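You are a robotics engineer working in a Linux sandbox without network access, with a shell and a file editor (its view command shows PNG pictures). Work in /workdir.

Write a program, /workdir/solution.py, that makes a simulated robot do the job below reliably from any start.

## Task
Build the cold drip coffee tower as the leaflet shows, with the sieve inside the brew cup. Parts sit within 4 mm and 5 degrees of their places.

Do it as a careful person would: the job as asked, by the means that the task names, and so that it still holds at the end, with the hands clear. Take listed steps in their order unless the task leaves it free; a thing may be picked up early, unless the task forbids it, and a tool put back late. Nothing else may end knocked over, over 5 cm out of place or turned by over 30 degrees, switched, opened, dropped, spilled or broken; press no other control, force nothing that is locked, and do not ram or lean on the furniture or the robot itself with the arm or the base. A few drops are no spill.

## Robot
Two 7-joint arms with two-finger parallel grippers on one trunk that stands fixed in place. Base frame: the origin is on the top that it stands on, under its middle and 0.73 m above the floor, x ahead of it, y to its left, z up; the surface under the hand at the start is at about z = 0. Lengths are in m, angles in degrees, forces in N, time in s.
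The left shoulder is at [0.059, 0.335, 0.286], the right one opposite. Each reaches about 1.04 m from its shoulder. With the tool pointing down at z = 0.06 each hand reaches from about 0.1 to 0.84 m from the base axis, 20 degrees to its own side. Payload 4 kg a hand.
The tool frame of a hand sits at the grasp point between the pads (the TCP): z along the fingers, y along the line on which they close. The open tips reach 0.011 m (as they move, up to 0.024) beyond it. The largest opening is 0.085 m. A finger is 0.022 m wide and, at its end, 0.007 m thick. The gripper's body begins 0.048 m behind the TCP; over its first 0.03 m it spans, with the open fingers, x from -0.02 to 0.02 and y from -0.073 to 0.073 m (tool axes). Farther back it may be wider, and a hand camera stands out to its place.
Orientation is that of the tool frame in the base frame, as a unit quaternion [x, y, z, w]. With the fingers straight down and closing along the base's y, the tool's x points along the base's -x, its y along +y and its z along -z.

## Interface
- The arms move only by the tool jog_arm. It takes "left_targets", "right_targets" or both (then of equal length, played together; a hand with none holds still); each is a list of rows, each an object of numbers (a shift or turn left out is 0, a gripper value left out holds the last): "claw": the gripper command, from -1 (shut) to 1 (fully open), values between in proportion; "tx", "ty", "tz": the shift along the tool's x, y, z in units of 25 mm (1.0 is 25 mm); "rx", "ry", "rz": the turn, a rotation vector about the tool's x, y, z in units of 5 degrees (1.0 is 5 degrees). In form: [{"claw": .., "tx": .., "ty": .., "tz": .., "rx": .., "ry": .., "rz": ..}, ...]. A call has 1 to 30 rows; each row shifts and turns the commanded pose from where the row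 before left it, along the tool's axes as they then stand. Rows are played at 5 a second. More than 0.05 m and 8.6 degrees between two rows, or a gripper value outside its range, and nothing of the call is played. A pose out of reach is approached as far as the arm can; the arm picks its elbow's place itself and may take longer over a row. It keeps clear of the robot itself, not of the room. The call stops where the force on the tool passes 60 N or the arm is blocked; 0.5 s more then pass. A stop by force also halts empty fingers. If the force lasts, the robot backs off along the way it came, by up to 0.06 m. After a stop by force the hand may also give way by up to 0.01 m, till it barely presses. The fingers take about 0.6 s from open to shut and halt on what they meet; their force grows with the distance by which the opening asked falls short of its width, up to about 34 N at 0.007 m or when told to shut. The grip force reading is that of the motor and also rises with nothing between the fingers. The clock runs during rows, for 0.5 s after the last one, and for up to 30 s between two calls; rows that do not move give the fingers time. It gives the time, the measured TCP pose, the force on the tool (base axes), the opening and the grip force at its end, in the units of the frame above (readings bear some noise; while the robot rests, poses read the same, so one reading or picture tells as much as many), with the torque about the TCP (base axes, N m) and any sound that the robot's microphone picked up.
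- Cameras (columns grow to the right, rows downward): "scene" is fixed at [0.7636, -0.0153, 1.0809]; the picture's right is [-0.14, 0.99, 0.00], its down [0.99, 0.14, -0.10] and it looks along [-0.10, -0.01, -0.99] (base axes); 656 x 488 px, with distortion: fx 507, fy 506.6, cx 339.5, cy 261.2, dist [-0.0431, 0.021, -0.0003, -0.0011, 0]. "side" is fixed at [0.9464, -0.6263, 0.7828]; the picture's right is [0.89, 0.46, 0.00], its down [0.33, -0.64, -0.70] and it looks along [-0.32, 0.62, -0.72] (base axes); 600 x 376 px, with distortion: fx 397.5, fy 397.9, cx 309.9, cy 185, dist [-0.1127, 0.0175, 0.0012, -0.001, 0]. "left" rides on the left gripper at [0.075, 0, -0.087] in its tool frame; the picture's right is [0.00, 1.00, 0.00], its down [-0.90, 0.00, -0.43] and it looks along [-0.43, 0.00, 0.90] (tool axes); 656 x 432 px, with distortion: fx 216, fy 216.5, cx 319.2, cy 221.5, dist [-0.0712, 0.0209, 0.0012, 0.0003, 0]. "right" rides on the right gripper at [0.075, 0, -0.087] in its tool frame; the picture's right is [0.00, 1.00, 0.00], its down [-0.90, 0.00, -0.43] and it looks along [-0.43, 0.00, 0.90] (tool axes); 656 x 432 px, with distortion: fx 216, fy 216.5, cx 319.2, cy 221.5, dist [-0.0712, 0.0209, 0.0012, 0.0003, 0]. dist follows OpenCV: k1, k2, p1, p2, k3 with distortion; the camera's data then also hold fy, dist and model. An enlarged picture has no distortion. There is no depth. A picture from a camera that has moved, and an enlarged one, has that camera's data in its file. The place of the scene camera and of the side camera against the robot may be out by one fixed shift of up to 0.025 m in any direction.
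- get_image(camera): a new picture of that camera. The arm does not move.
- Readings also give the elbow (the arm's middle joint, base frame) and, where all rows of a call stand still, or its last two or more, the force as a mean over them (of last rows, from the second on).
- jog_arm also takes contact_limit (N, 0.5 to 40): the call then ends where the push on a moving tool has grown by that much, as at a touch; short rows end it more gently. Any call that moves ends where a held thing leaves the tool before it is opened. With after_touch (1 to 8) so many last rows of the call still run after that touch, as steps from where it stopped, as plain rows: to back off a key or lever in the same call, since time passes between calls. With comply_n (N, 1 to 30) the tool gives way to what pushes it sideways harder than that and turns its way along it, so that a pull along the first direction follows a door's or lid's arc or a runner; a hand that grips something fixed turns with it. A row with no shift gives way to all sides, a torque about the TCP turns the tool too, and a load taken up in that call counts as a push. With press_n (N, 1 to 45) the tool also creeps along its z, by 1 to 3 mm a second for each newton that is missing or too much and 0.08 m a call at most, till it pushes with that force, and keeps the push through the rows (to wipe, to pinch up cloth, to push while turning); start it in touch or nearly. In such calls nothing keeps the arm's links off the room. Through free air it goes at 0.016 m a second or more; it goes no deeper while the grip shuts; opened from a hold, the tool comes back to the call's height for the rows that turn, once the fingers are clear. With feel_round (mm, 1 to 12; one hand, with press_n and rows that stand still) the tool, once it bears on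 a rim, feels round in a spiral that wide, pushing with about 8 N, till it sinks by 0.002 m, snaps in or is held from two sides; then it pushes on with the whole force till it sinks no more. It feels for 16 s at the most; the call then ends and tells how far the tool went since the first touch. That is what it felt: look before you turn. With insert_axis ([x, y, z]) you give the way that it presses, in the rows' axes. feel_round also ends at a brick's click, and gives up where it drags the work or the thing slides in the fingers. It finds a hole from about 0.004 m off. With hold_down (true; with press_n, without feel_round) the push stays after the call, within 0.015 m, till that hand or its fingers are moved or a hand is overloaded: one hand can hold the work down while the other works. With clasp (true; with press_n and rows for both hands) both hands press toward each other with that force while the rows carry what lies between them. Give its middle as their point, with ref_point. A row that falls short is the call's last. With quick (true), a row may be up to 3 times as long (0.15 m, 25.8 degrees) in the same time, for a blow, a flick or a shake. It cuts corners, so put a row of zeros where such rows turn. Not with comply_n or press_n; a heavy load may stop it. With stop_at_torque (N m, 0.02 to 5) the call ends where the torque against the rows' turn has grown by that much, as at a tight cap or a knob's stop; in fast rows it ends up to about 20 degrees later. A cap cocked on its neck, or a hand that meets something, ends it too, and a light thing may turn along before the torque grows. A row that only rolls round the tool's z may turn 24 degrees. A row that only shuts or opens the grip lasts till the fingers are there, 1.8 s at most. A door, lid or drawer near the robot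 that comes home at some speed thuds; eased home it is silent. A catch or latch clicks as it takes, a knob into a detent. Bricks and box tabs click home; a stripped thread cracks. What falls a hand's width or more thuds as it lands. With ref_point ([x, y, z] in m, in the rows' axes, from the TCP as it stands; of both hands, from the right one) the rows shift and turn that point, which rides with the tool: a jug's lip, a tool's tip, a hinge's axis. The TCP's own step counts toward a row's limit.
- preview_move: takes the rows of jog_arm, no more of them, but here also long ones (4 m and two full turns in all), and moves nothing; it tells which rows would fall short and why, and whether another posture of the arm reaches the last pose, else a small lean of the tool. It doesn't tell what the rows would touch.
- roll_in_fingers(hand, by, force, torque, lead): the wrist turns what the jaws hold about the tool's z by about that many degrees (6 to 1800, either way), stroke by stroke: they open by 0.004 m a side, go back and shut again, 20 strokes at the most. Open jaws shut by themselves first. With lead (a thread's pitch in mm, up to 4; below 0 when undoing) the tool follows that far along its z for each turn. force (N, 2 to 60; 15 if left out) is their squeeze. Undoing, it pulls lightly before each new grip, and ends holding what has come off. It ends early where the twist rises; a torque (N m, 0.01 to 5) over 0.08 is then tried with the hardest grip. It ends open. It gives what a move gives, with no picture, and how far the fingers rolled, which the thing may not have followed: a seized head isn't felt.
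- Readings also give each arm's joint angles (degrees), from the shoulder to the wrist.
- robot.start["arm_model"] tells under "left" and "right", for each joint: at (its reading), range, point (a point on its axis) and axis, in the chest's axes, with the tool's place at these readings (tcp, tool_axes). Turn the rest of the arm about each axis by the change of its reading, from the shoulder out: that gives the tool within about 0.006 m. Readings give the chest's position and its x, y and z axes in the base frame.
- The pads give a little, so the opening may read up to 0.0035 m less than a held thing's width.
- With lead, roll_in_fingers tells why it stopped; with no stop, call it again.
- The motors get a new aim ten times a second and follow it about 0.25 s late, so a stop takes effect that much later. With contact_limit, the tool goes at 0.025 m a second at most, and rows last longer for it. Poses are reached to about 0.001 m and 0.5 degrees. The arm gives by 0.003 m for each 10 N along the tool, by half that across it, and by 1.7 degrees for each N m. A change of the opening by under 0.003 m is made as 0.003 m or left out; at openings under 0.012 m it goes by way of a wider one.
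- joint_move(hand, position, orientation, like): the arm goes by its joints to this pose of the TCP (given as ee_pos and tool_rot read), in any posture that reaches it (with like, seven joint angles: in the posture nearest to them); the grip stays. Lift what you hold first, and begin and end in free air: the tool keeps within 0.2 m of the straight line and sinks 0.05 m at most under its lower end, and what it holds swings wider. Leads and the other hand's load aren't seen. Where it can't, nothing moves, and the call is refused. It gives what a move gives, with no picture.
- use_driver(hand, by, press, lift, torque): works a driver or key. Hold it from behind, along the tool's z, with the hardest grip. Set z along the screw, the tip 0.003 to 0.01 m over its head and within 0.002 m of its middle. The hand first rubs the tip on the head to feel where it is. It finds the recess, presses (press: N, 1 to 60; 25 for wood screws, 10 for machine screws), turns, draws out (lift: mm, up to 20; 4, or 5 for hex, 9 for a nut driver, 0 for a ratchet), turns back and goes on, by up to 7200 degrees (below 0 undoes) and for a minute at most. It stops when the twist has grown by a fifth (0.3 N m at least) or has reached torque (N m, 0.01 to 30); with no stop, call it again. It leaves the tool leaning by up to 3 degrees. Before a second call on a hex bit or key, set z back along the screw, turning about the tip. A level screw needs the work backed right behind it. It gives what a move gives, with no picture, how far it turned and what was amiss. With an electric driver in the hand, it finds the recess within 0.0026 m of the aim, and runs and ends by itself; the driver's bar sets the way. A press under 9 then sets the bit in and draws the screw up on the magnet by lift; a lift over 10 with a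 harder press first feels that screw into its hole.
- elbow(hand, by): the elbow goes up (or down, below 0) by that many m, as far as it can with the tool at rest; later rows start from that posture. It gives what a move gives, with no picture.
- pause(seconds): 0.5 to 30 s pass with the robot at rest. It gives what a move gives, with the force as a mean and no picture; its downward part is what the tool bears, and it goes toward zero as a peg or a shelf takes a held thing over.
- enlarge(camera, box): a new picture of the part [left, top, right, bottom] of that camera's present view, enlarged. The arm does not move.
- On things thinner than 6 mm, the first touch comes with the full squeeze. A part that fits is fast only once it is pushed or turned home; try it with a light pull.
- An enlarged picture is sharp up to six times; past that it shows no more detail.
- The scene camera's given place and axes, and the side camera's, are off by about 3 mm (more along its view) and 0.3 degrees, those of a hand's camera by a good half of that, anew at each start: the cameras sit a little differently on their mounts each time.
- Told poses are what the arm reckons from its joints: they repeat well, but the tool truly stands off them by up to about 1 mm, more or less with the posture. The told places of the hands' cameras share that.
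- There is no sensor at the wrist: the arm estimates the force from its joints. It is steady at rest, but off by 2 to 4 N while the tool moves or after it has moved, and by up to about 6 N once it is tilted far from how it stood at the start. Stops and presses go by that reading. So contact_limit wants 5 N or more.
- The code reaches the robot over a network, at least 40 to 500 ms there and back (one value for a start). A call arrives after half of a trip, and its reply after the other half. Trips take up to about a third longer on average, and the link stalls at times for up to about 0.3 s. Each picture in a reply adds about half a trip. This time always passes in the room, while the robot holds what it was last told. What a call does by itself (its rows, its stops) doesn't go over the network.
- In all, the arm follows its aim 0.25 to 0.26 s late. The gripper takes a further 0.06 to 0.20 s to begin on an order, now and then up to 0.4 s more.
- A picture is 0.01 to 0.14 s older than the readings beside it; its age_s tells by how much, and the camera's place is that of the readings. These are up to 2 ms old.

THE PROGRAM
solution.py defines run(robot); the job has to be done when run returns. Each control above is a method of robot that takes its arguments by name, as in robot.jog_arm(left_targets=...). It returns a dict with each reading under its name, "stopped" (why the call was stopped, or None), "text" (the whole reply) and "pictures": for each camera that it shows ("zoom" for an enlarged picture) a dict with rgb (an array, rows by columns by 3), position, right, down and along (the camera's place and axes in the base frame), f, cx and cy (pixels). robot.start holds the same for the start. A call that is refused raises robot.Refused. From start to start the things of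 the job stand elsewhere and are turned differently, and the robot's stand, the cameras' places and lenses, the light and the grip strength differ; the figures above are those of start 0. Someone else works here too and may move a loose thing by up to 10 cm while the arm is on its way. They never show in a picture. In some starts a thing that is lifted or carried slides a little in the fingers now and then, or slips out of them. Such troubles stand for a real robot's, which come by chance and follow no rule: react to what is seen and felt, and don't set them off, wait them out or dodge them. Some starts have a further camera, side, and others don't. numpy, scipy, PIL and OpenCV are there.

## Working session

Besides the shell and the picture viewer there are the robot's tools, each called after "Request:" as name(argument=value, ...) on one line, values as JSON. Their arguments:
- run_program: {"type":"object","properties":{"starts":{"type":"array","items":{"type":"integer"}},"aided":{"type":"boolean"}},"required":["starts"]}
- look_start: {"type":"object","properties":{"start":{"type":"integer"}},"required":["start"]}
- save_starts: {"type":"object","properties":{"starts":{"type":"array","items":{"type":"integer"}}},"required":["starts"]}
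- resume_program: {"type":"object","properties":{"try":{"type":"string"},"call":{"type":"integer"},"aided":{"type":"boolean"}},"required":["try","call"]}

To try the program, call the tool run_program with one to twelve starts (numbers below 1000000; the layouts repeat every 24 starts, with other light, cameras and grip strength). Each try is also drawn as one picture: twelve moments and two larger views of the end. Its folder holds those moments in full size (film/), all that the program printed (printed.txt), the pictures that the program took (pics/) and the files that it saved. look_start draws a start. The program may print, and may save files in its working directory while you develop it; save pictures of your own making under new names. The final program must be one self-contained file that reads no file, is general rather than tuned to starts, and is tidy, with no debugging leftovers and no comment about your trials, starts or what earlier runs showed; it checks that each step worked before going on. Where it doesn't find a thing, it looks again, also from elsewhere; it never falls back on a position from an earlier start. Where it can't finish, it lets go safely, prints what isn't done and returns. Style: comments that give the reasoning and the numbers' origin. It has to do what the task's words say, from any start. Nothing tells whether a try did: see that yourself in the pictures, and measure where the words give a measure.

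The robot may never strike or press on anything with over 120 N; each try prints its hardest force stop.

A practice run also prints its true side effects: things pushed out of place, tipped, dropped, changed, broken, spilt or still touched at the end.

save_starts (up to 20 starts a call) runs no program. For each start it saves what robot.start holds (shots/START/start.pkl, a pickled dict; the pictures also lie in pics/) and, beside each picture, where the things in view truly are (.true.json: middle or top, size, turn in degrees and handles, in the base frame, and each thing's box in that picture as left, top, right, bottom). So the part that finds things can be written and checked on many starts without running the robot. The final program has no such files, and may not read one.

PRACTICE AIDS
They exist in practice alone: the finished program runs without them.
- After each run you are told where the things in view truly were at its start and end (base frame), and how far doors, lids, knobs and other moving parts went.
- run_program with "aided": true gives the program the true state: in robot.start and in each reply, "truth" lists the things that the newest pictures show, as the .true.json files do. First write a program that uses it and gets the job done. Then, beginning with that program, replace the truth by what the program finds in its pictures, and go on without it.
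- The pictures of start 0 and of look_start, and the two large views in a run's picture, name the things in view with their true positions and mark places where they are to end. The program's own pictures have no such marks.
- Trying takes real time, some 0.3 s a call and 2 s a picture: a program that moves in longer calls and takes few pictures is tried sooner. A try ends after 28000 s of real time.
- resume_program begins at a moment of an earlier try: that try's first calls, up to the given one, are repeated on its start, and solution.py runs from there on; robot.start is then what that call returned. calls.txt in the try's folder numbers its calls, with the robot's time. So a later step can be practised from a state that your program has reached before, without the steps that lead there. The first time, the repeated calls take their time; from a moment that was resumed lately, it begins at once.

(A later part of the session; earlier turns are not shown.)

```bash
cd /workdir; cmp solution.py old/final_b.py && echo "clean build in place"
```

```text
clean build in place
```

Request:
run_program(starts=[276,277,278,279,280,281])

```text
start 276: the program ran to its end; ended at 1256 s after 724 calls; force stops 0; side effects: none; picture: runs/040_start276/film.png
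truly, at the start (base frame, m): long post middle [0.695, -0.325, 0.085], turned 90.0 degrees; short post middle [0.695, 0.175, 0.058], turned 90.0 degrees; long post middle [0.695, -0.385, 0.085], turned 90.0 degrees; short post middle [0.695, 0.235, 0.058], turned 90.0 degrees; long post middle [0.695, -0.445, 0.085], turned 90.0 degrees; short post middle [0.695, 0.295, 0.058], turned 90.0 degrees; wooden ring middle [0.525, -0.395, 0.023], turned 90.0 degrees; wooden ring middle [0.525, 0.245, 0.023], turned 90.0 degrees; small carafe middle [0.48, -0.24, 0.049], turned 90.0 degrees; steel brew cup middle [0.563, -0.253, 0.038], turned 90.0 degrees; coffee sieve middle [0.703, -0.165, 0.03], turned 68.0 degrees; white drip dish middle [0.588, 0.06, 0.019], turned 87.0 degrees; blue water reservoir middle [0.48, 0.09, 0.061], turned 90.0 degrees; reservoir lid middle [0.725, 0.099, 0.018], turned 53.0 degrees; brass valve rod middle [0.704, -0.024, 0.057], turned 90.0 degrees; tower base middle [0.55, -0.075, 0.021], turned 90.0 degrees
truly, at the end (base frame, m): long post middle [0.49, -0.075, 0.09], turned 120.0 degrees; short post middle [0.58, -0.127, 0.202], turned 22.0 degrees; long post middle [0.58, -0.127, 0.09], turned 150.0 degrees; short post middle [0.489, -0.075, 0.202], turned 60.0 degrees; long post middle [0.58, -0.023, 0.09], turned 128.0 degrees; short post middle [0.58, -0.024, 0.202], turned 90.0 degrees; wooden ring middle [0.55, -0.075, 0.148], turned 90.0 degrees; wooden ring middle [0.55, -0.075, 0.242], turned 90.0 degrees; small carafe middle [0.55, -0.075, 0.069], turned 88.0 degrees; steel brew cup middle [0.55, -0.075, 0.15], turned 105.0 degrees; coffee sieve middle [0.549, -0.075, 0.146], turned 79.0 degrees; white drip dish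 middle [0.55, -0.075, 0.184], turned -108.0 degrees; blue water reservoir middle [0.549, -0.074, 0.269], turned 24.0 degrees; reservoir lid middle [0.549, -0.074, 0.324], turned 7.0 degrees; brass valve rod middle [0.55, -0.074, 0.302], turned 104.0 degrees; coffee tower leaflet middle [0.238, -0.259, 0.133], turned 90.0 degrees
Trouble: the carafe has just been moved.
The tower is built.

start 277: the program ran to its end; ended at 1134 s after 729 calls; force stops 0; side effects: none; picture: runs/040_start277/film.png
truly, at the start (base frame, m): long post middle [0.695, -0.175, 0.085], turned 90.0 degrees; short post middle [0.695, 0.325, 0.058], turned 90.0 degrees; long post middle [0.695, -0.235, 0.085], turned 90.0 degrees; short post middle [0.695, 0.385, 0.058], turned 90.0 degrees; long post middle [0.695, -0.295, 0.085], turned 90.0 degrees; short post middle [0.695, 0.445, 0.058], turned 90.0 degrees; wooden ring middle [0.525, -0.245, 0.023], turned 90.0 degrees; wooden ring middle [0.525, 0.395, 0.023], turned 90.0 degrees; small carafe middle [0.48, -0.09, 0.049], turned 90.0 degrees; steel brew cup middle [0.61, -0.103, 0.038], turned 113.0 degrees; coffee sieve middle [0.696, -0.114, 0.03], turned -75.0 degrees; white drip dish middle [0.595, 0.198, 0.019], turned -91.0 degrees; blue water reservoir middle [0.478, 0.228, 0.061], turned -42.0 degrees; reservoir lid middle [0.733, 0.24, 0.018], turned -95.0 degrees; brass valve rod middle [0.704, 0.126, 0.057], turned 90.0 degrees; tower base middle [0.55, 0.075, 0.021], turned 90.0 degrees
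truly, at the end (base frame, m): long post middle [0.58, 0.127, 0.09], turned 120.0 degrees; short post middle [0.58, 0.023, 0.202], turned 38.0 degrees; long post middle [0.58, 0.023, 0.09], turned 75.0 degrees; short post middle [0.58, 0.127, 0.202], turned 37.0 degrees; long post middle [0.49, 0.075, 0.09], turned 128.0 degrees; short post middle [0.49, 0.075, 0.202], turned 53.0 degrees; wooden ring middle [0.551, 0.075, 0.148], turned -30.0 degrees; wooden ring middle [0.55, 0.076, 0.242], turned -30.0 degrees; small carafe middle [0.55, 0.075, 0.069], turned 105.0 degrees; steel brew cup middle [0.551, 0.075, 0.15], turned 137.0 degrees; coffee sieve middle [0.551, 0.076, 0.146], turned -51.0 degrees; white drip dish middle [0.551, 0.075, 0.184], turned -130.0 degrees; blue water reservoir middle [0.549, 0.076, 0.269], turned -102.0 degrees; reservoir lid middle [0.55, 0.075, 0.324], turned -110.0 degrees; brass valve rod middle [0.549, 0.075, 0.302], turned 120.0 degrees
Trouble: the sieve slipped out of the fingers.
The tower is built.

start 278: the simulator could not run this start; take another

start 279: the program ran to its end; ended at 1157 s after 736 calls; force stops 0; side effects: none; picture: runs/040_start279/film.png
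truly, at the start (base frame, m): long post middle [0.695, -0.225, 0.085], turned 90.0 degrees; short post middle [0.695, 0.275, 0.058], turned 90.0 degrees; long post middle [0.695, -0.285, 0.085], turned 90.0 degrees; short post middle [0.695, 0.335, 0.058], turned 90.0 degrees; long post middle [0.695, -0.345, 0.085], turned 90.0 degrees; short post middle [0.695, 0.395, 0.058], turned 90.0 degrees; wooden ring middle [0.525, -0.295, 0.023], turned 90.0 degrees; wooden ring middle [0.525, 0.345, 0.023], turned 90.0 degrees; small carafe middle [0.462, -0.169, 0.049], turned -80.0 degrees; steel brew cup middle [0.59, -0.14, 0.038], turned 90.0 degrees; coffee sieve middle [0.73, -0.079, 0.03], turned -59.0 degrees; white drip dish middle [0.589, 0.174, 0.019], turned 50.0 degrees; blue water reservoir middle [0.48, 0.19, 0.061], turned 90.0 degrees; reservoir lid middle [0.729, 0.203, 0.018], turned 118.0 degrees; brass valve rod middle [0.704, 0.076, 0.057], turned 90.0 degrees; coffee tower leaflet middle [0.269, -0.137, 0.133], turned 93.0 degrees
truly, at the end (base frame, m): long post middle [0.58, 0.076, 0.09], turned 119.0 degrees; short post middle [0.58, 0.077, 0.202], turned 104.0 degrees; long post middle [0.58, -0.027, 0.09], turned 82.0 degrees; short post middle [0.49, 0.025, 0.202], turned 60.0 degrees; long post middle [0.49, 0.025, 0.09], turned 120.0 degrees; short post middle [0.579, -0.027, 0.202], turned 83.0 degrees; wooden ring middle [0.549, 0.025, 0.242], turned -30.0 degrees; wooden ring middle [0.55, 0.024, 0.148], turned -30.0 degrees; small carafe middle [0.551, 0.024, 0.069], turned -73.0 degrees; steel brew cup middle [0.549, 0.025, 0.15], turned 105.0 degrees; coffee sieve middle [0.548, 0.026, 0.146], turned -154.0 degrees; white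 drip dish middle [0.55, 0.025, 0.184], turned 73.0 degrees; blue water reservoir middle [0.549, 0.025, 0.269], turned 37.0 degrees; reservoir lid middle [0.549, 0.025, 0.324], turned 95.0 degrees; brass valve rod middle [0.549, 0.025, 0.302], turned 119.0 degrees
The tower is built.

start 280: the program ran to its end; ended at 1143 s after 740 calls; force stops 0; side effects: none; picture: runs/040_start280/film.png
truly, at the start (base frame, m): long post middle [0.695, -0.275, 0.085], turned 90.0 degrees; short post middle [0.695, 0.225, 0.058], turned 90.0 degrees; long post middle [0.695, -0.335, 0.085], turned 90.0 degrees; short post middle [0.695, 0.285, 0.058], turned 90.0 degrees; long post middle [0.695, -0.395, 0.085], turned 90.0 degrees; short post middle [0.695, 0.345, 0.058], turned 90.0 degrees; wooden ring middle [0.525, -0.345, 0.023], turned 90.0 degrees; wooden ring middle [0.525, 0.295, 0.023], turned 90.0 degrees; small carafe middle [0.46, -0.207, 0.049], turned -172.0 degrees; steel brew cup middle [0.59, -0.19, 0.038], turned 90.0 degrees; coffee sieve middle [0.728, -0.052, 0.03], turned -92.0 degrees; white drip dish middle [0.567, 0.154, 0.019], turned 3.0 degrees; blue water reservoir middle [0.48, 0.14, 0.061], turned 90.0 degrees; reservoir lid middle [0.713, 0.119, 0.018], turned 150.0 degrees; brass valve rod middle [0.704, 0.026, 0.057], turned 90.0 degrees; coffee tower leaflet middle [0.283, -0.223, 0.133], turned 84.0 degrees
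truly, at the end (base frame, m): long post middle [0.58, -0.077, 0.09], turned 83.0 degrees; short post middle [0.58, -0.076, 0.202], turned 22.0 degrees; long post middle [0.58, 0.027, 0.09], turned 150.0 degrees; short post middle [0.49, -0.025, 0.202], turned 53.0 degrees; long post middle [0.49, -0.025, 0.09], turned 128.0 degrees; short post middle [0.58, 0.027, 0.202], turned 89.0 degrees; wooden ring middle [0.55, -0.025, 0.242], turned 90.0 degrees; wooden ring middle [0.551, -0.025, 0.148], turned 90.0 degrees; small carafe middle [0.549, -0.024, 0.069], turned -157.0 degrees; steel brew cup middle [0.55, -0.026, 0.15], turned 113.0 degrees; coffee sieve middle [0.551, -0.025, 0.146], turned -83.0 degrees; white drip dish middle [0.549, -0.026, 0.184], turned -76.0 degrees; blue water reservoir middle [0.55, -0.025, 0.269], turned 14.0 degrees; reservoir lid middle [0.55, -0.025, 0.324], turned 165.0 degrees; brass valve rod middle [0.55, -0.025, 0.302], turned 112.0 degrees; coffee tower leaflet middle [0.283, -0.223, 0.133], turned 84.0 degrees
Trouble: the dish has just been moved.
The tower is built.

start 281: the program ran to its end; ended at 1023 s after 701 calls; force stops 0; side effects: none; picture: runs/040_start281/film.png
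truly, at the start (base frame, m): long post middle [0.695, -0.275, 0.085], turned 90.0 degrees; short post middle [0.695, 0.225, 0.058], turned 90.0 degrees; long post middle [0.695, -0.335, 0.085], turned 90.0 degrees; short post middle [0.695, 0.285, 0.058], turned 90.0 degrees; long post middle [0.695, -0.395, 0.085], turned 90.0 degrees; short post middle [0.695, 0.345, 0.058], turned 90.0 degrees; wooden ring middle [0.525, -0.345, 0.023], turned 90.0 degrees; wooden ring middle [0.525, 0.295, 0.023], turned 90.0 degrees; small carafe middle [0.466, -0.169, 0.049], turned -135.0 degrees; steel brew cup middle [0.581, -0.162, 0.038], turned 140.0 degrees; coffee sieve middle [0.69, -0.216, 0.03], turned 107.0 degrees; white drip dish middle [0.633, 0.116, 0.019], turned -24.0 degrees; blue water reservoir middle [0.48, 0.14, 0.061], turned 90.0 degrees; reservoir lid middle [0.726, 0.087, 0.018], turned 162.0 degrees; brass valve rod middle [0.704, 0.026, 0.057], turned 90.0 degrees; coffee tower leaflet middle [0.258, -0.224, 0.133], turned 93.0 degrees
truly, at the end (base frame, m): long post middle [0.49, -0.025, 0.09], turned 120.0 degrees; short post middle [0.49, -0.025, 0.202], turned 61.0 degrees; long post middle [0.58, -0.077, 0.09], turned 83.0 degrees; short post middle [0.58, -0.077, 0.202], turned 7.0 degrees; long post middle [0.58, 0.027, 0.09], turned 127.0 degrees; short post middle [0.58, 0.027, 0.202], turned 59.0 degrees; wooden ring middle [0.55, -0.025, 0.148], turned 90.0 degrees; wooden ring middle [0.55, -0.025, 0.242], turned -150.0 degrees; small carafe middle [0.55, -0.026, 0.069], turned -122.0 degrees; steel brew cup middle [0.55, -0.024, 0.15], turned 125.0 degrees; coffee sieve middle [0.551, -0.025, 0.146], turned 122.0 degrees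; white drip dish middle [0.55, -0.024, 0.184], turned -24.0 degrees; blue water reservoir middle [0.549, -0.025, 0.269], turned 22.0 degrees; reservoir lid middle [0.55, -0.025, 0.324], turned -170.0 degrees; brass valve rod middle [0.55, -0.025, 0.302], turned 120.0 degrees; coffee tower leaflet middle [0.258, -0.224, 0.133], turned 93.0 degrees
The tower is built.
```

```bash
cd /workdir; ls -la runs/040_start278 2>&1 | head; df -h /workdir | tail -1; du -sh runs; free -m | head -2
```

```text
ls: cannot access 'runs/040_start278': No such file or directory
/dev/vda        252G   16G   66G  20% /
14G	runs
               total        used        free      shared  buff/cache   available
Mem:            3984         377        3590          13         281        3607
```

Request:
run_program(starts=[302,282,283,284,285,286])

```text
start 302: the program ran to its end; ended at 1130 s after 705 calls; force stops 0; side effects: none; picture: runs/041_start302/film.png
truly, at the start (base frame, m): long post middle [0.695, -0.175, 0.085], turned 90.0 degrees; short post middle [0.695, 0.325, 0.058], turned 90.0 degrees; long post middle [0.695, -0.235, 0.085], turned 90.0 degrees; short post middle [0.695, 0.385, 0.058], turned 90.0 degrees; long post middle [0.695, -0.295, 0.085], turned 90.0 degrees; short post middle [0.695, 0.445, 0.058], turned 90.0 degrees; wooden ring middle [0.525, -0.245, 0.023], turned 90.0 degrees; wooden ring middle [0.525, 0.395, 0.023], turned 90.0 degrees; small carafe middle [0.463, -0.112, 0.049], turned 143.0 degrees; steel brew cup middle [0.61, -0.091, 0.038], turned 8.0 degrees; coffee sieve middle [0.719, 0.013, 0.03], turned -130.0 degrees; white drip dish middle [0.613, 0.266, 0.019], turned 90.0 degrees; blue water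 reservoir middle [0.48, 0.24, 0.061], turned 90.0 degrees; reservoir lid middle [0.713, 0.19, 0.018], turned 44.0 degrees; brass valve rod middle [0.704, 0.126, 0.057], turned 90.0 degrees; tower base middle [0.55, 0.075, 0.021], turned 90.0 degrees
truly, at the end (base frame, m): long post middle [0.58, 0.023, 0.09], turned 82.0 degrees; short post middle [0.579, 0.023, 0.202], turned 37.0 degrees; long post middle [0.49, 0.075, 0.09], turned 120.0 degrees; short post middle [0.58, 0.128, 0.202], turned 30.0 degrees; long post middle [0.58, 0.127, 0.09], turned 97.0 degrees; short post middle [0.49, 0.075, 0.202], turned 52.0 degrees; wooden ring middle [0.55, 0.076, 0.242], turned -30.0 degrees; wooden ring middle [0.55, 0.075, 0.148], turned -30.0 degrees; small carafe middle [0.55, 0.075, 0.069], turned 158.0 degrees; steel brew cup middle [0.551, 0.075, 0.15], turned 23.0 degrees; coffee sieve middle [0.55, 0.075, 0.146], turned -128.0 degrees; white drip dish middle [0.55, 0.075, 0.184], turned 68.0 degrees; blue water reservoir middle [0.55, 0.076, 0.269], turned 30.0 degrees; reservoir lid middle [0.55, 0.076, 0.324], turned 75.0 degrees; brass valve rod middle [0.55, 0.075, 0.302], turned 127.0 degrees
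The tower is built.

start 282: the program ran to its end; ended at 1198 s after 730 calls; force stops 0; side effects: none; picture: runs/041_start282/film.png
truly, at the start (base frame, m): long post middle [0.695, -0.275, 0.085], turned 90.0 degrees; short post middle [0.695, 0.225, 0.058], turned 90.0 degrees; long post middle [0.695, -0.335, 0.085], turned 90.0 degrees; short post middle [0.695, 0.285, 0.058], turned 90.0 degrees; long post middle [0.695, -0.395, 0.085], turned 90.0 degrees; short post middle [0.695, 0.345, 0.058], turned 90.0 degrees; wooden ring middle [0.525, -0.345, 0.023], turned 90.0 degrees; wooden ring middle [0.525, 0.295, 0.023], turned 90.0 degrees; small carafe middle [0.514, -0.173, 0.049], turned 140.0 degrees; steel brew cup middle [0.624, -0.21, 0.038], turned -80.0 degrees; coffee sieve middle [0.733, -0.169, 0.03], turned 116.0 degrees; white drip dish middle [0.578, 0.114, 0.019], turned -87.0 degrees; blue water reservoir middle [0.48, 0.14, 0.061], turned 90.0 degrees; reservoir lid middle [0.735, -0.032, 0.018], turned -80.0 degrees; brass valve rod middle [0.704, 0.026, 0.057], turned 90.0 degrees; tower base middle [0.55, -0.025, 0.021], turned 90.0 degrees
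truly, at the end (base frame, m): long post middle [0.58, 0.027, 0.09], turned 121.0 degrees; short post middle [0.579, -0.077, 0.202], turned 109.0 degrees; long post middle [0.58, -0.077, 0.09], turned 142.0 degrees; short post middle [0.581, 0.027, 0.202], turned 37.0 degrees; long post middle [0.49, -0.025, 0.09], turned 121.0 degrees; short post middle [0.49, -0.025, 0.202], turned 52.0 degrees; wooden ring middle [0.55, -0.025, 0.148], turned 90.0 degrees; wooden ring middle [0.55, -0.025, 0.242], turned -150.0 degrees; small carafe middle [0.55, -0.025, 0.069], turned 146.0 degrees; steel brew cup middle [0.549, -0.025, 0.15], turned -64.0 degrees; coffee sieve middle [0.549, -0.026, 0.146], turned 146.0 degrees; white drip dish middle [0.549, -0.025, 0.184], turned -57.0 degrees; blue water reservoir middle [0.55, -0.026, 0.269], turned 22.0 degrees; reservoir lid middle [0.549, -0.026, 0.324], turned -125.0 degrees; brass valve rod middle [0.55, -0.026, 0.302], turned 112.0 degrees; coffee tower leaflet middle [0.275, -0.211, 0.133], turned 88.0 degrees
Trouble: the carafe has just been moved.
The tower is built.

start 283: the program ran to its end; ended at 1200 s after 701 calls; force stops 0; side effects: none; picture: runs/041_start283/film.png
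truly, at the start (base frame, m): long post middle [0.695, -0.275, 0.085], turned 90.0 degrees; short post middle [0.695, 0.225, 0.058], turned 90.0 degrees; long post middle [0.695, -0.335, 0.085], turned 90.0 degrees; short post middle [0.695, 0.285, 0.058], turned 90.0 degrees; long post middle [0.695, -0.395, 0.085], turned 90.0 degrees; short post middle [0.695, 0.345, 0.058], turned 90.0 degrees; wooden ring middle [0.525, -0.345, 0.023], turned 90.0 degrees; wooden ring middle [0.525, 0.295, 0.023], turned 90.0 degrees; small carafe middle [0.502, -0.206, 0.049], turned -80.0 degrees; steel brew cup middle [0.59, -0.19, 0.038], turned 90.0 degrees; coffee sieve middle [0.676, -0.075, 0.03], turned 65.0 degrees; white drip dish middle [0.562, 0.17, 0.019], turned -175.0 degrees; blue water reservoir middle [0.48, 0.14, 0.061], turned 90.0 degrees; reservoir lid middle [0.665, 0.16, 0.018], turned -168.0 degrees; brass valve rod middle [0.704, 0.026, 0.057], turned 90.0 degrees; coffee tower leaflet middle [0.275, -0.228, 0.133], turned 89.0 degrees
truly, at the end (base frame, m): long post middle [0.49, -0.025, 0.09], turned 120.0 degrees; short post middle [0.58, -0.077, 0.202], turned 22.0 degrees; long post middle [0.58, -0.077, 0.09], turned 150.0 degrees; short post middle [0.49, -0.025, 0.202], turned 52.0 degrees; long post middle [0.58, 0.026, 0.09], turned 131.0 degrees; short post middle [0.58, 0.027, 0.202], turned 92.0 degrees; wooden ring middle [0.55, -0.025, 0.148], turned 90.0 degrees; wooden ring middle [0.55, -0.025, 0.242], turned 90.0 degrees; small carafe middle [0.55, -0.025, 0.069], turned -57.0 degrees; steel brew cup middle [0.549, -0.025, 0.15], turned 105.0 degrees; coffee sieve middle [0.549, -0.025, 0.146], turned 85.0 degrees; white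 drip dish middle [0.549, -0.025, 0.184], turned 163.0 degrees; blue water reservoir middle [0.549, -0.024, 0.269], turned 22.0 degrees; reservoir lid middle [0.55, -0.025, 0.324], turned -144.0 degrees; brass valve rod middle [0.55, -0.024, 0.302], turned 133.0 degrees; coffee tower leaflet middle [0.275, -0.228, 0.133], turned 89.0 degrees
The tower is built.

start 284: the program ran to its end; ended at 1044 s after 700 calls; force stops 0; side effects: none; picture: runs/041_start284/film.png
truly, at the start (base frame, m): long post middle [0.695, -0.175, 0.085], turned 90.0 degrees; short post middle [0.695, 0.325, 0.058], turned 90.0 degrees; long post middle [0.695, -0.235, 0.085], turned 90.0 degrees; short post middle [0.695, 0.385, 0.058], turned 90.0 degrees; long post middle [0.695, -0.295, 0.085], turned 90.0 degrees; short post middle [0.695, 0.445, 0.058], turned 90.0 degrees; wooden ring middle [0.525, -0.245, 0.023], turned 90.0 degrees; wooden ring middle [0.525, 0.395, 0.023], turned 90.0 degrees; small carafe middle [0.48, -0.09, 0.049], turned 90.0 degrees; steel brew cup middle [0.568, -0.094, 0.038], turned 64.0 degrees; coffee sieve middle [0.661, -0.115, 0.03], turned -84.0 degrees; white drip dish middle [0.573, 0.223, 0.019], turned -45.0 degrees; blue water reservoir middle [0.48, 0.24, 0.061], turned 90.0 degrees; reservoir lid middle [0.695, 0.225, 0.018], turned 90.0 degrees; brass valve rod middle [0.704, 0.126, 0.057], turned 90.0 degrees; coffee tower leaflet middle [0.294, -0.061, 0.133], turned 89.0 degrees
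truly, at the end (base frame, m): long post middle [0.58, 0.127, 0.09], turned 120.0 degrees; short post middle [0.579, 0.023, 0.202], turned 38.0 degrees; long post middle [0.58, 0.023, 0.09], turned 75.0 degrees; short post middle [0.58, 0.127, 0.202], turned 41.0 degrees; long post middle [0.49, 0.075, 0.09], turned 127.0 degrees; short post middle [0.49, 0.075, 0.202], turned 48.0 degrees; wooden ring middle [0.55, 0.075, 0.242], turned -30.0 degrees; wooden ring middle [0.55, 0.075, 0.148], turned -30.0 degrees; small carafe middle [0.551, 0.076, 0.069], turned -151.0 degrees; steel brew cup middle [0.55, 0.076, 0.15], turned 86.0 degrees; coffee sieve middle [0.551, 0.075, 0.146], turned -74.0 degrees; white drip dish middle [0.55, 0.075, 0.184], turned -52.0 degrees; blue water reservoir middle [0.55, 0.076, 0.269], turned 28.0 degrees; reservoir lid middle [0.55, 0.077, 0.324], turned 74.0 degrees; brass valve rod middle [0.55, 0.076, 0.302], turned 127.0 degrees
The tower is built.

start 285: the program ran to its end; ended at 1092 s after 728 calls; force stops 0; side effects: none; picture: runs/041_start285/film.png
truly, at the start (base frame, m): long post middle [0.695, -0.275, 0.085], turned 90.0 degrees; short post middle [0.695, 0.225, 0.058], turned 90.0 degrees; long post middle [0.695, -0.335, 0.085], turned 90.0 degrees; short post middle [0.695, 0.285, 0.058], turned 90.0 degrees; long post middle [0.695, -0.395, 0.085], turned 90.0 degrees; short post middle [0.695, 0.345, 0.058], turned 90.0 degrees; wooden ring middle [0.525, -0.345, 0.023], turned 90.0 degrees; wooden ring middle [0.525, 0.295, 0.023], turned 90.0 degrees; small carafe middle [0.488, -0.185, 0.049], turned -22.0 degrees; steel brew cup middle [0.604, -0.176, 0.038], turned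 45.0 degrees; coffee sieve middle [0.676, -0.031, 0.03], turned 118.0 degrees; white drip dish middle [0.615, 0.155, 0.019], turned -54.0 degrees; blue water reservoir middle [0.48, 0.14, 0.061], turned 90.0 degrees; reservoir lid middle [0.721, 0.15, 0.018], turned 46.0 degrees; brass valve rod middle [0.704, 0.026, 0.057], turned 90.0 degrees; coffee tower leaflet middle [0.246, -0.202, 0.133], turned 91.0 degrees
truly, at the end (base frame, m): long post middle [0.58, 0.027, 0.09], turned 112.0 degrees; short post middle [0.579, 0.027, 0.202], turned 75.0 degrees; long post middle [0.58, -0.077, 0.09], turned 150.0 degrees; short post middle [0.58, -0.076, 0.202], turned 109.0 degrees; long post middle [0.49, -0.025, 0.09], turned 120.0 degrees; short post middle [0.489, -0.025, 0.202], turned 44.0 degrees; wooden ring middle [0.55, -0.025, 0.148], turned 90.0 degrees; wooden ring middle [0.55, -0.024, 0.242], turned 90.0 degrees; small carafe middle [0.55, -0.025, 0.069], turned -7.0 degrees; steel brew cup middle [0.549, -0.024, 0.15], turned 60.0 degrees; coffee sieve middle [0.549, -0.024, 0.146], turned 131.0 degrees; white drip dish middle [0.549, -0.025, 0.184], turned -83.0 degrees; blue water reservoir middle [0.55, -0.024, 0.269], turned 22.0 degrees; reservoir lid middle [0.549, -0.024, 0.324], turned 53.0 degrees; brass valve rod middle [0.55, -0.025, 0.302], turned 120.0 degrees; coffee tower leaflet middle [0.246, -0.202, 0.133], turned 91.0 degrees
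Trouble: the short post is not where it was seen.
The tower is built.

start 286: the program ran to its end; ended at 1171 s after 708 calls; force stops 0; side effects: none; picture: runs/041_start286/film.png
truly, at the start (base frame, m): long post middle [0.695, -0.275, 0.085], turned 90.0 degrees; short post middle [0.695, 0.225, 0.058], turned 90.0 degrees; long post middle [0.695, -0.335, 0.085], turned 90.0 degrees; short post middle [0.695, 0.285, 0.058], turned 90.0 degrees; long post middle [0.695, -0.395, 0.085], turned 90.0 degrees; short post middle [0.695, 0.345, 0.058], turned 90.0 degrees; wooden ring middle [0.525, -0.345, 0.023], turned 90.0 degrees; wooden ring middle [0.525, 0.295, 0.023], turned 90.0 degrees; small carafe middle [0.493, -0.163, 0.049], turned 7.0 degrees; steel brew cup middle [0.589, -0.165, 0.038], turned -105.0 degrees; coffee sieve middle [0.691, -0.052, 0.03], turned -115.0 degrees; white drip dish middle [0.573, 0.157, 0.019], turned -175.0 degrees; blue water reservoir middle [0.48, 0.14, 0.061], turned 90.0 degrees; reservoir lid middle [0.679, 0.092, 0.018], turned -81.0 degrees; brass valve rod middle [0.704, 0.026, 0.057], turned 90.0 degrees; coffee tower leaflet middle [0.268, -0.211, 0.133], turned 83.0 degrees
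truly, at the end (base frame, m): long post middle [0.58, 0.027, 0.09], turned 112.0 degrees; short post middle [0.58, 0.027, 0.202], turned 37.0 degrees; long post middle [0.58, -0.077, 0.09], turned 150.0 degrees; short post middle [0.49, -0.024, 0.202], turned 62.0 degrees; long post middle [0.49, -0.025, 0.09], turned 121.0 degrees; short post middle [0.579, -0.076, 0.202], turned 82.0 degrees; wooden ring middle [0.55, -0.025, 0.148], turned 90.0 degrees; wooden ring middle [0.55, -0.025, 0.242], turned -150.0 degrees; small carafe middle [0.55, -0.025, 0.069], turned 15.0 degrees; steel brew cup middle [0.55, -0.024, 0.15], turned -16.0 degrees; coffee sieve middle [0.55, -0.025, 0.146], turned -118.0 degrees; white drip dish middle [0.55, -0.024, 0.184], turned 169.0 degrees; blue water reservoir middle [0.549, -0.024, 0.269], turned 22.0 degrees; reservoir lid middle [0.549, -0.024, 0.324], turned -59.0 degrees; brass valve rod middle [0.549, -0.025, 0.302], turned 120.0 degrees; coffee tower leaflet middle [0.268, -0.211, 0.133], turned 83.0 degrees
The tower is built.
```

Request:
run_program(starts=[287,288,292,294,297,299])

```text
start 287: the program ran to its end; ended at 1336 s after 720 calls; force stops 0; side effects: none; picture: runs/042_start287/film.png
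truly, at the start (base frame, m): long post middle [0.695, -0.275, 0.085], turned 90.0 degrees; short post middle [0.695, 0.225, 0.058], turned 90.0 degrees; long post middle [0.695, -0.335, 0.085], turned 90.0 degrees; short post middle [0.695, 0.285, 0.058], turned 90.0 degrees; long post middle [0.695, -0.395, 0.085], turned 90.0 degrees; short post middle [0.695, 0.345, 0.058], turned 90.0 degrees; wooden ring middle [0.525, -0.345, 0.023], turned 90.0 degrees; wooden ring middle [0.525, 0.295, 0.023], turned 90.0 degrees; small carafe middle [0.471, -0.169, 0.049], turned 143.0 degrees; steel brew cup middle [0.564, -0.193, 0.038], turned 4.0 degrees; coffee sieve middle [0.692, -0.129, 0.03], turned -36.0 degrees; white drip dish middle [0.576, 0.134, 0.019], turned 62.0 degrees; blue water reservoir middle [0.48, 0.14, 0.061], turned 90.0 degrees; reservoir lid middle [0.735, 0.139, 0.018], turned -84.0 degrees; brass valve rod middle [0.704, 0.026, 0.057], turned 90.0 degrees; coffee tower leaflet middle [0.257, -0.146, 0.133], turned 99.0 degrees
truly, at the end (base frame, m): long post middle [0.58, 0.026, 0.09], turned 120.0 degrees; short post middle [0.49, -0.025, 0.202], turned 60.0 degrees; long post middle [0.58, -0.077, 0.09], turned 142.0 degrees; short post middle [0.581, -0.077, 0.202], turned 105.0 degrees; long post middle [0.49, -0.025, 0.09], turned 121.0 degrees; short post middle [0.58, 0.027, 0.202], turned 60.0 degrees; wooden ring middle [0.55, -0.025, 0.148], turned 90.0 degrees; wooden ring middle [0.55, -0.025, 0.242], turned -150.0 degrees; small carafe middle [0.55, -0.026, 0.069], turned 143.0 degrees; steel brew cup middle [0.55, -0.025, 0.15], turned 26.0 degrees; coffee sieve middle [0.549, -0.024, 0.146], turned -33.0 degrees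; white drip dish middle [0.55, -0.024, 0.184], turned 70.0 degrees; blue water reservoir middle [0.55, -0.024, 0.269], turned 22.0 degrees; reservoir lid middle [0.551, -0.025, 0.324], turned -128.0 degrees; brass valve rod middle [0.551, -0.025, 0.302], turned 112.0 degrees
The tower is built.

start 288: the program ran to its end; ended at 1217 s after 785 calls; force stops 0; side effects: none; picture: runs/042_start288/film.png
truly, at the start (base frame, m): long post middle [0.695, -0.275, 0.085], turned 90.0 degrees; short post middle [0.695, 0.225, 0.058], turned 90.0 degrees; long post middle [0.695, -0.335, 0.085], turned 90.0 degrees; short post middle [0.695, 0.285, 0.058], turned 90.0 degrees; long post middle [0.695, -0.395, 0.085], turned 90.0 degrees; short post middle [0.695, 0.345, 0.058], turned 90.0 degrees; wooden ring middle [0.525, -0.345, 0.023], turned 90.0 degrees; wooden ring middle [0.525, 0.295, 0.023], turned 90.0 degrees; small carafe middle [0.498, -0.217, 0.049], turned 110.0 degrees; steel brew cup middle [0.59, -0.19, 0.038], turned 90.0 degrees; coffee sieve middle [0.675, -0.218, 0.03], turned -175.0 degrees; white drip dish middle [0.616, 0.116, 0.019], turned -119.0 degrees; blue water reservoir middle [0.567, 0.088, 0.041], turned 167.0 degrees; reservoir lid middle [0.719, 0.133, 0.018], turned -106.0 degrees; brass valve rod middle [0.704, 0.026, 0.057], turned 90.0 degrees; tower base middle [0.55, -0.025, 0.021], turned 90.0 degrees
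truly, at the end (base frame, m): long post middle [0.58, -0.077, 0.09], turned 85.0 degrees; short post middle [0.58, 0.027, 0.202], turned 75.0 degrees; long post middle [0.58, 0.027, 0.09], turned 126.0 degrees; short post middle [0.58, -0.077, 0.202], turned 98.0 degrees; long post middle [0.49, -0.025, 0.09], turned 129.0 degrees; short post middle [0.49, -0.025, 0.202], turned 44.0 degrees; wooden ring middle [0.55, -0.026, 0.148], turned -150.0 degrees; wooden ring middle [0.55, -0.026, 0.242], turned -150.0 degrees; small carafe middle [0.55, -0.024, 0.069], turned 132.0 degrees; steel brew cup middle [0.55, -0.026, 0.15], turned 113.0 degrees; coffee sieve middle [0.55, -0.025, 0.146], turned -158.0 degrees; white drip dish middle [0.55, -0.025, 0.184], turned 159.0 degrees; blue water reservoir middle [0.55, -0.025, 0.269], turned -158.0 degrees; reservoir lid middle [0.55, -0.024, 0.324], turned -92.0 degrees; brass valve rod middle [0.55, -0.025, 0.302], turned 112.0 degrees
Trouble: the long post has slid far in the fingers.
Trouble: the right arm does not reach [0.576 0.024 0.179].
The tower is built.

start 292: the program ran to its end; ended at 1425 s after 826 calls; force stops 0; side effects: none; picture: runs/042_start292/film.png
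truly, at the start (base frame, m): long post middle [0.695, -0.175, 0.085], turned 90.0 degrees; short post middle [0.695, 0.325, 0.058], turned 90.0 degrees; long post middle [0.695, -0.235, 0.085], turned 90.0 degrees; short post middle [0.695, 0.385, 0.058], turned 90.0 degrees; long post middle [0.695, -0.295, 0.085], turned 90.0 degrees; short post middle [0.695, 0.445, 0.058], turned 90.0 degrees; wooden ring middle [0.525, -0.245, 0.023], turned 90.0 degrees; wooden ring middle [0.525, 0.395, 0.023], turned 90.0 degrees; small carafe middle [0.488, -0.105, 0.049], turned 33.0 degrees; steel brew cup middle [0.614, -0.06, 0.038], turned 17.0 degrees; coffee sieve middle [0.695, -0.075, 0.03], turned 90.0 degrees; white drip dish middle [0.59, 0.24, 0.019], turned 90.0 degrees; blue water reservoir middle [0.502, 0.167, 0.047], turned 51.0 degrees; reservoir lid middle [0.701, 0.003, 0.018], turned -173.0 degrees; brass valve rod middle [0.704, 0.126, 0.057], turned 90.0 degrees; tower base middle [0.55, 0.075, 0.021], turned 90.0 degrees
truly, at the end (base frame, m): long post middle [0.58, 0.023, 0.09], turned 75.0 degrees; short post middle [0.579, 0.023, 0.202], turned 37.0 degrees; long post middle [0.49, 0.075, 0.09], turned 127.0 degrees; short post middle [0.58, 0.126, 0.202], turned 38.0 degrees; long post middle [0.58, 0.127, 0.09], turned 96.0 degrees; short post middle [0.489, 0.074, 0.202], turned 52.0 degrees; wooden ring middle [0.55, 0.075, 0.242], turned -150.0 degrees; wooden ring middle [0.55, 0.075, 0.148], turned -30.0 degrees; small carafe middle [0.55, 0.075, 0.069], turned 47.0 degrees; steel brew cup middle [0.55, 0.075, 0.15], turned -6.0 degrees; coffee sieve middle [0.55, 0.075, 0.146], turned 114.0 degrees; white drip dish middle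 [0.55, 0.075, 0.184], turned 68.0 degrees; blue water reservoir middle [0.55, 0.076, 0.269], turned 124.0 degrees; reservoir lid middle [0.551, 0.076, 0.324], turned 165.0 degrees; brass valve rod middle [0.551, 0.075, 0.302], turned 127.0 degrees
Trouble: the ring slipped out of the fingers.
Trouble: the ring slipped out of the fingers.
The tower is built.

start 294: the program ran to its end; ended at 1433 s after 752 calls; force stops 0; side effects: none; picture: runs/042_start294/film.png
truly, at the start (base frame, m): long post middle [0.695, -0.275, 0.085], turned 90.0 degrees; short post middle [0.695, 0.225, 0.058], turned 90.0 degrees; long post middle [0.695, -0.335, 0.085], turned 90.0 degrees; short post middle [0.695, 0.285, 0.058], turned 90.0 degrees; long post middle [0.695, -0.395, 0.085], turned 90.0 degrees; short post middle [0.695, 0.345, 0.058], turned 90.0 degrees; wooden ring middle [0.525, -0.345, 0.023], turned 90.0 degrees; wooden ring middle [0.525, 0.295, 0.023], turned 90.0 degrees; small carafe middle [0.478, -0.215, 0.049], turned -158.0 degrees; steel brew cup middle [0.59, -0.19, 0.038], turned 90.0 degrees; coffee sieve middle [0.702, -0.107, 0.03], turned -83.0 degrees; white drip dish middle [0.585, 0.151, 0.019], turned -155.0 degrees; blue water reservoir middle [0.483, 0.101, 0.06], turned 14.0 degrees; reservoir lid middle [0.683, 0.113, 0.018], turned 1.0 degrees; brass valve rod middle [0.704, 0.026, 0.057], turned 90.0 degrees; tower base middle [0.55, -0.025, 0.021], turned 90.0 degrees
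truly, at the end (base frame, m): long post middle [0.58, -0.077, 0.09], turned 83.0 degrees; short post middle [0.579, 0.027, 0.202], turned 75.0 degrees; long post middle [0.579, 0.027, 0.09], turned 150.0 degrees; short post middle [0.58, -0.077, 0.202], turned 97.0 degrees; long post middle [0.49, -0.026, 0.09], turned 120.0 degrees; short post middle [0.489, -0.026, 0.202], turned 45.0 degrees; wooden ring middle [0.55, -0.025, 0.148], turned 90.0 degrees; wooden ring middle [0.549, -0.025, 0.242], turned -149.0 degrees; small carafe middle [0.55, -0.026, 0.069], turned -143.0 degrees; steel brew cup middle [0.549, -0.025, 0.15], turned 112.0 degrees; coffee sieve middle [0.55, -0.025, 0.146], turned -76.0 degrees; white drip dish middle [0.548, -0.025, 0.184], turned -169.0 degrees; blue water reservoir middle [0.548, -0.025, 0.269], turned -49.0 degrees; reservoir lid middle [0.548, -0.024, 0.324], turned 24.0 degrees; brass valve rod middle [0.548, -0.024, 0.302], turned 113.0 degrees
The tower is built.

start 297: the program ran to its end; ended at 1350 s after 636 calls; force stops 0; side effects: none; picture: runs/042_start297/film.png
truly, at the start (base frame, m): long post middle [0.695, -0.275, 0.085], turned 90.0 degrees; short post middle [0.695, 0.225, 0.058], turned 90.0 degrees; long post middle [0.695, -0.335, 0.085], turned 90.0 degrees; short post middle [0.695, 0.285, 0.058], turned 90.0 degrees; long post middle [0.695, -0.395, 0.085], turned 90.0 degrees; short post middle [0.695, 0.345, 0.058], turned 90.0 degrees; wooden ring middle [0.525, -0.345, 0.023], turned 90.0 degrees; wooden ring middle [0.525, 0.295, 0.023], turned 90.0 degrees; small carafe middle [0.493, -0.178, 0.049], turned 178.0 degrees; steel brew cup middle [0.59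, -0.19, 0.038], turned 90.0 degrees; coffee sieve middle [0.692, -0.199, 0.03], turned 132.0 degrees; white drip dish middle [0.623, 0.147, 0.019], turned 175.0 degrees; blue water reservoir middle [0.546, 0.122, 0.06], turned 7.0 degrees; reservoir lid middle [0.702, -0.057, 0.018], turned -141.0 degrees; brass valve rod middle [0.704, 0.026, 0.057], turned 90.0 degrees; coffee tower leaflet middle [0.268, -0.199, 0.133], turned 97.0 degrees
truly, at the end (base frame, m): long post middle [0.58, 0.027, 0.09], turned 112.0 degrees; short post middle [0.632, 0.02, 0.019], turned -136.0 degrees; long post middle [0.58, -0.077, 0.09], turned 149.0 degrees; short post middle [0.58, -0.077, 0.202], turned 105.0 degrees; long post middle [0.49, -0.026, 0.09], turned 123.0 degrees; short post middle [0.579, 0.027, 0.202], turned 48.0 degrees; wooden ring middle [0.55, -0.025, 0.148], turned 90.0 degrees; wooden ring middle [0.525, 0.295, 0.023], turned 90.0 degrees; small carafe middle [0.55, -0.025, 0.069], turned -167.0 degrees; steel brew cup middle [0.549, -0.025, 0.15], turned 105.0 degrees; coffee sieve middle [0.55, -0.024, 0.146], turned 147.0 degrees; white drip dish middle [0.549, -0.024, 0.184], turned 154.0 degrees; blue water reservoir middle [0.479, 0.141, 0.061], turned 15.0 degrees; reservoir lid middle [0.702, -0.057, 0.018], turned -141.0 degrees; brass valve rod middle [0.704, 0.026, 0.057], turned 90.0 degrees; coffee tower leaflet middle [0.268, -0.199, 0.133], turned 97.0 degrees
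Trouble: the short post slipped out of the fingers.
Trouble: the short post could not be taken as it lay.
Trouble: the short post could not be taken as it lay.
Trouble: the short post could not be taken as it lay.
Trouble: the short post could not be taken as it lay.
Trouble: the short post could not be taken as it lay.
Trouble: the short post could not be taken as it lay.
Trouble: the short post could not be taken as it lay.
Trouble: the short post could not be taken as it lay.
Trouble: the short post could not be taken as it lay.
Trouble: the short post could not be taken as it lay.
Not in place: short post, ring, reservoir, lid, rod.

start 299: the program ran to its end; ended at 2341 s after 1153 calls; force stops 0; side effects: none; picture: runs/042_start299/film.png
truly, at the start (base frame, m): long post middle [0.695, -0.175, 0.085], turned 90.0 degrees; short post middle [0.695, 0.325, 0.058], turned 90.0 degrees; long post middle [0.695, -0.235, 0.085], turned 90.0 degrees; short post middle [0.695, 0.385, 0.058], turned 90.0 degrees; long post middle [0.695, -0.295, 0.085], turned 90.0 degrees; short post middle [0.695, 0.445, 0.058], turned 90.0 degrees; wooden ring middle [0.525, -0.245, 0.023], turned 90.0 degrees; wooden ring middle [0.525, 0.395, 0.023], turned 90.0 degrees; small carafe middle [0.484, -0.116, 0.049], turned -99.0 degrees; steel brew cup middle [0.617, -0.114, 0.038], turned 4.0 degrees; coffee sieve middle [0.712, -0.127, 0.03], turned -95.0 degrees; white drip dish middle [0.624, 0.231, 0.019], turned -168.0 degrees; blue water reservoir middle [0.578, 0.182, 0.037], turned -116.0 degrees; reservoir lid middle [0.71, 0.261, 0.018], turned 0.0 degrees; brass valve rod middle [0.704, 0.126, 0.057], turned 90.0 degrees; tower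 base middle [0.55, 0.075, 0.021], turned 90.0 degrees
truly, at the end (base frame, m): long post middle [0.49, 0.075, 0.09], turned 118.0 degrees; short post middle [0.58, 0.023, 0.202], turned 29.0 degrees; long post middle [0.58, 0.127, 0.09], turned 97.0 degrees; short post middle [0.58, 0.127, 0.202], turned 37.0 degrees; long post middle [0.58, 0.023, 0.09], turned 90.0 degrees; short post middle [0.49, 0.075, 0.202], turned 60.0 degrees; wooden ring middle [0.55, 0.075, 0.242], turned -31.0 degrees; wooden ring middle [0.551, 0.075, 0.148], turned -30.0 degrees; small carafe middle [0.549, 0.075, 0.069], turned -85.0 degrees; steel brew cup middle [0.55, 0.075, 0.15], turned 18.0 degrees; coffee sieve middle [0.551, 0.074, 0.146], turned -69.0 degrees; white drip dish middle [0.55, 0.075, 0.184], turned 176.0 degrees; blue water reservoir middle [0.549, 0.075, 0.269], turned -145.0 degrees; reservoir lid middle [0.549, 0.076, 0.324], turned -23.0 degrees; brass valve rod middle [0.549, 0.076, 0.302], turned 148.0 degrees
Trouble: the reservoir could not be taken as it lay.
Trouble: the rod has been moved.
Trouble: the long post is not where it was seen.
Trouble: the rod is not where it was seen.
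Trouble: the rod could not be taken as it lay.
Trouble: the rod is not where it was seen.
The tower is built.
```

View /workdir/runs/041_start286/film.png

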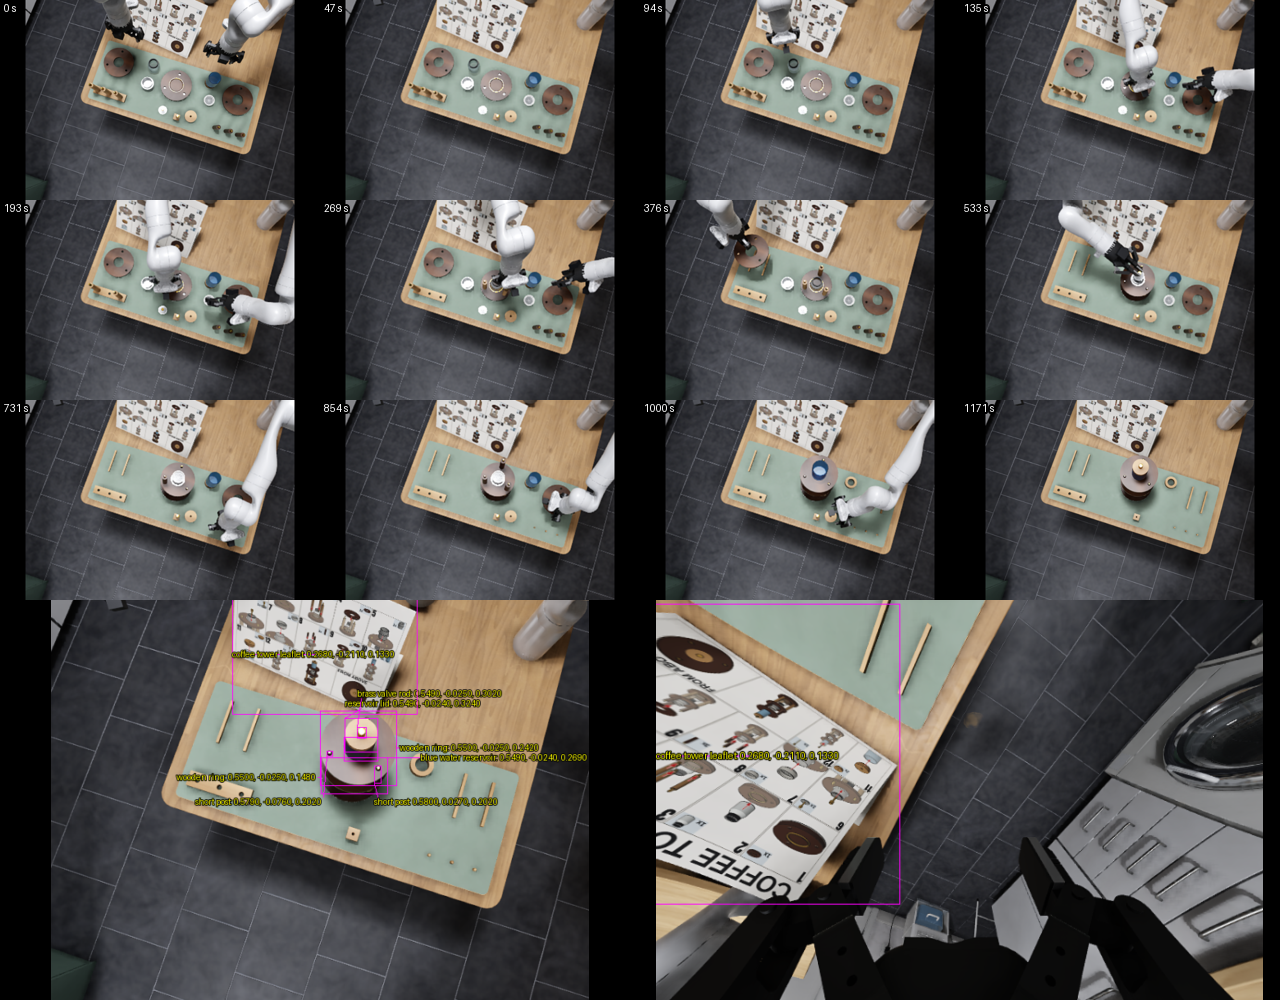

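```bash
cd /workdir; ls runs/042_start297/pics | tail -12; ls runs/042_start288/film runs/042_start299/film; python - <<'E'
from PIL import Image
import glob
fs=sorted(f for f in glob.glob('/workdir/runs/042_start297/pics/*.png'))
print(len(fs))
fs=fs[-6:]
ims=[Image.open(f).convert('RGB') for f in fs]
W=Image.new('RGB',(1260,840))
for i,im in enumerate(ims):
    im.thumbnail((420,420)); W.paste(im,(i%3*420,i//3*420))
W.save('/workdir/pics/m297.png')
E
```

```text
687_zoom.json
687_zoom.png
688_zoom.json
688_zoom.png
689_zoom.json
689_zoom.png
690_zoom.json
690_zoom.png
692_zoom.json
692_zoom.png
694_zoom.json
694_zoom.png
runs/042_start288/film:
00_0s.png
01_43s.png
02_88s.png
03_132s.png
04_189s.png
05_266s.png
06_420s.png
07_584s.png
08_762s.png
09_889s.png
10_1043s.png
11_1217s.png

runs/042_start299/film:
00_0s.png
01_62s.png
02_130s.png
03_203s.png
04_325s.png
05_566s.png
06_790s.png
07_1060s.png
08_1307s.png
09_1613s.png
10_1989s.png
11_2341s.png
288
```

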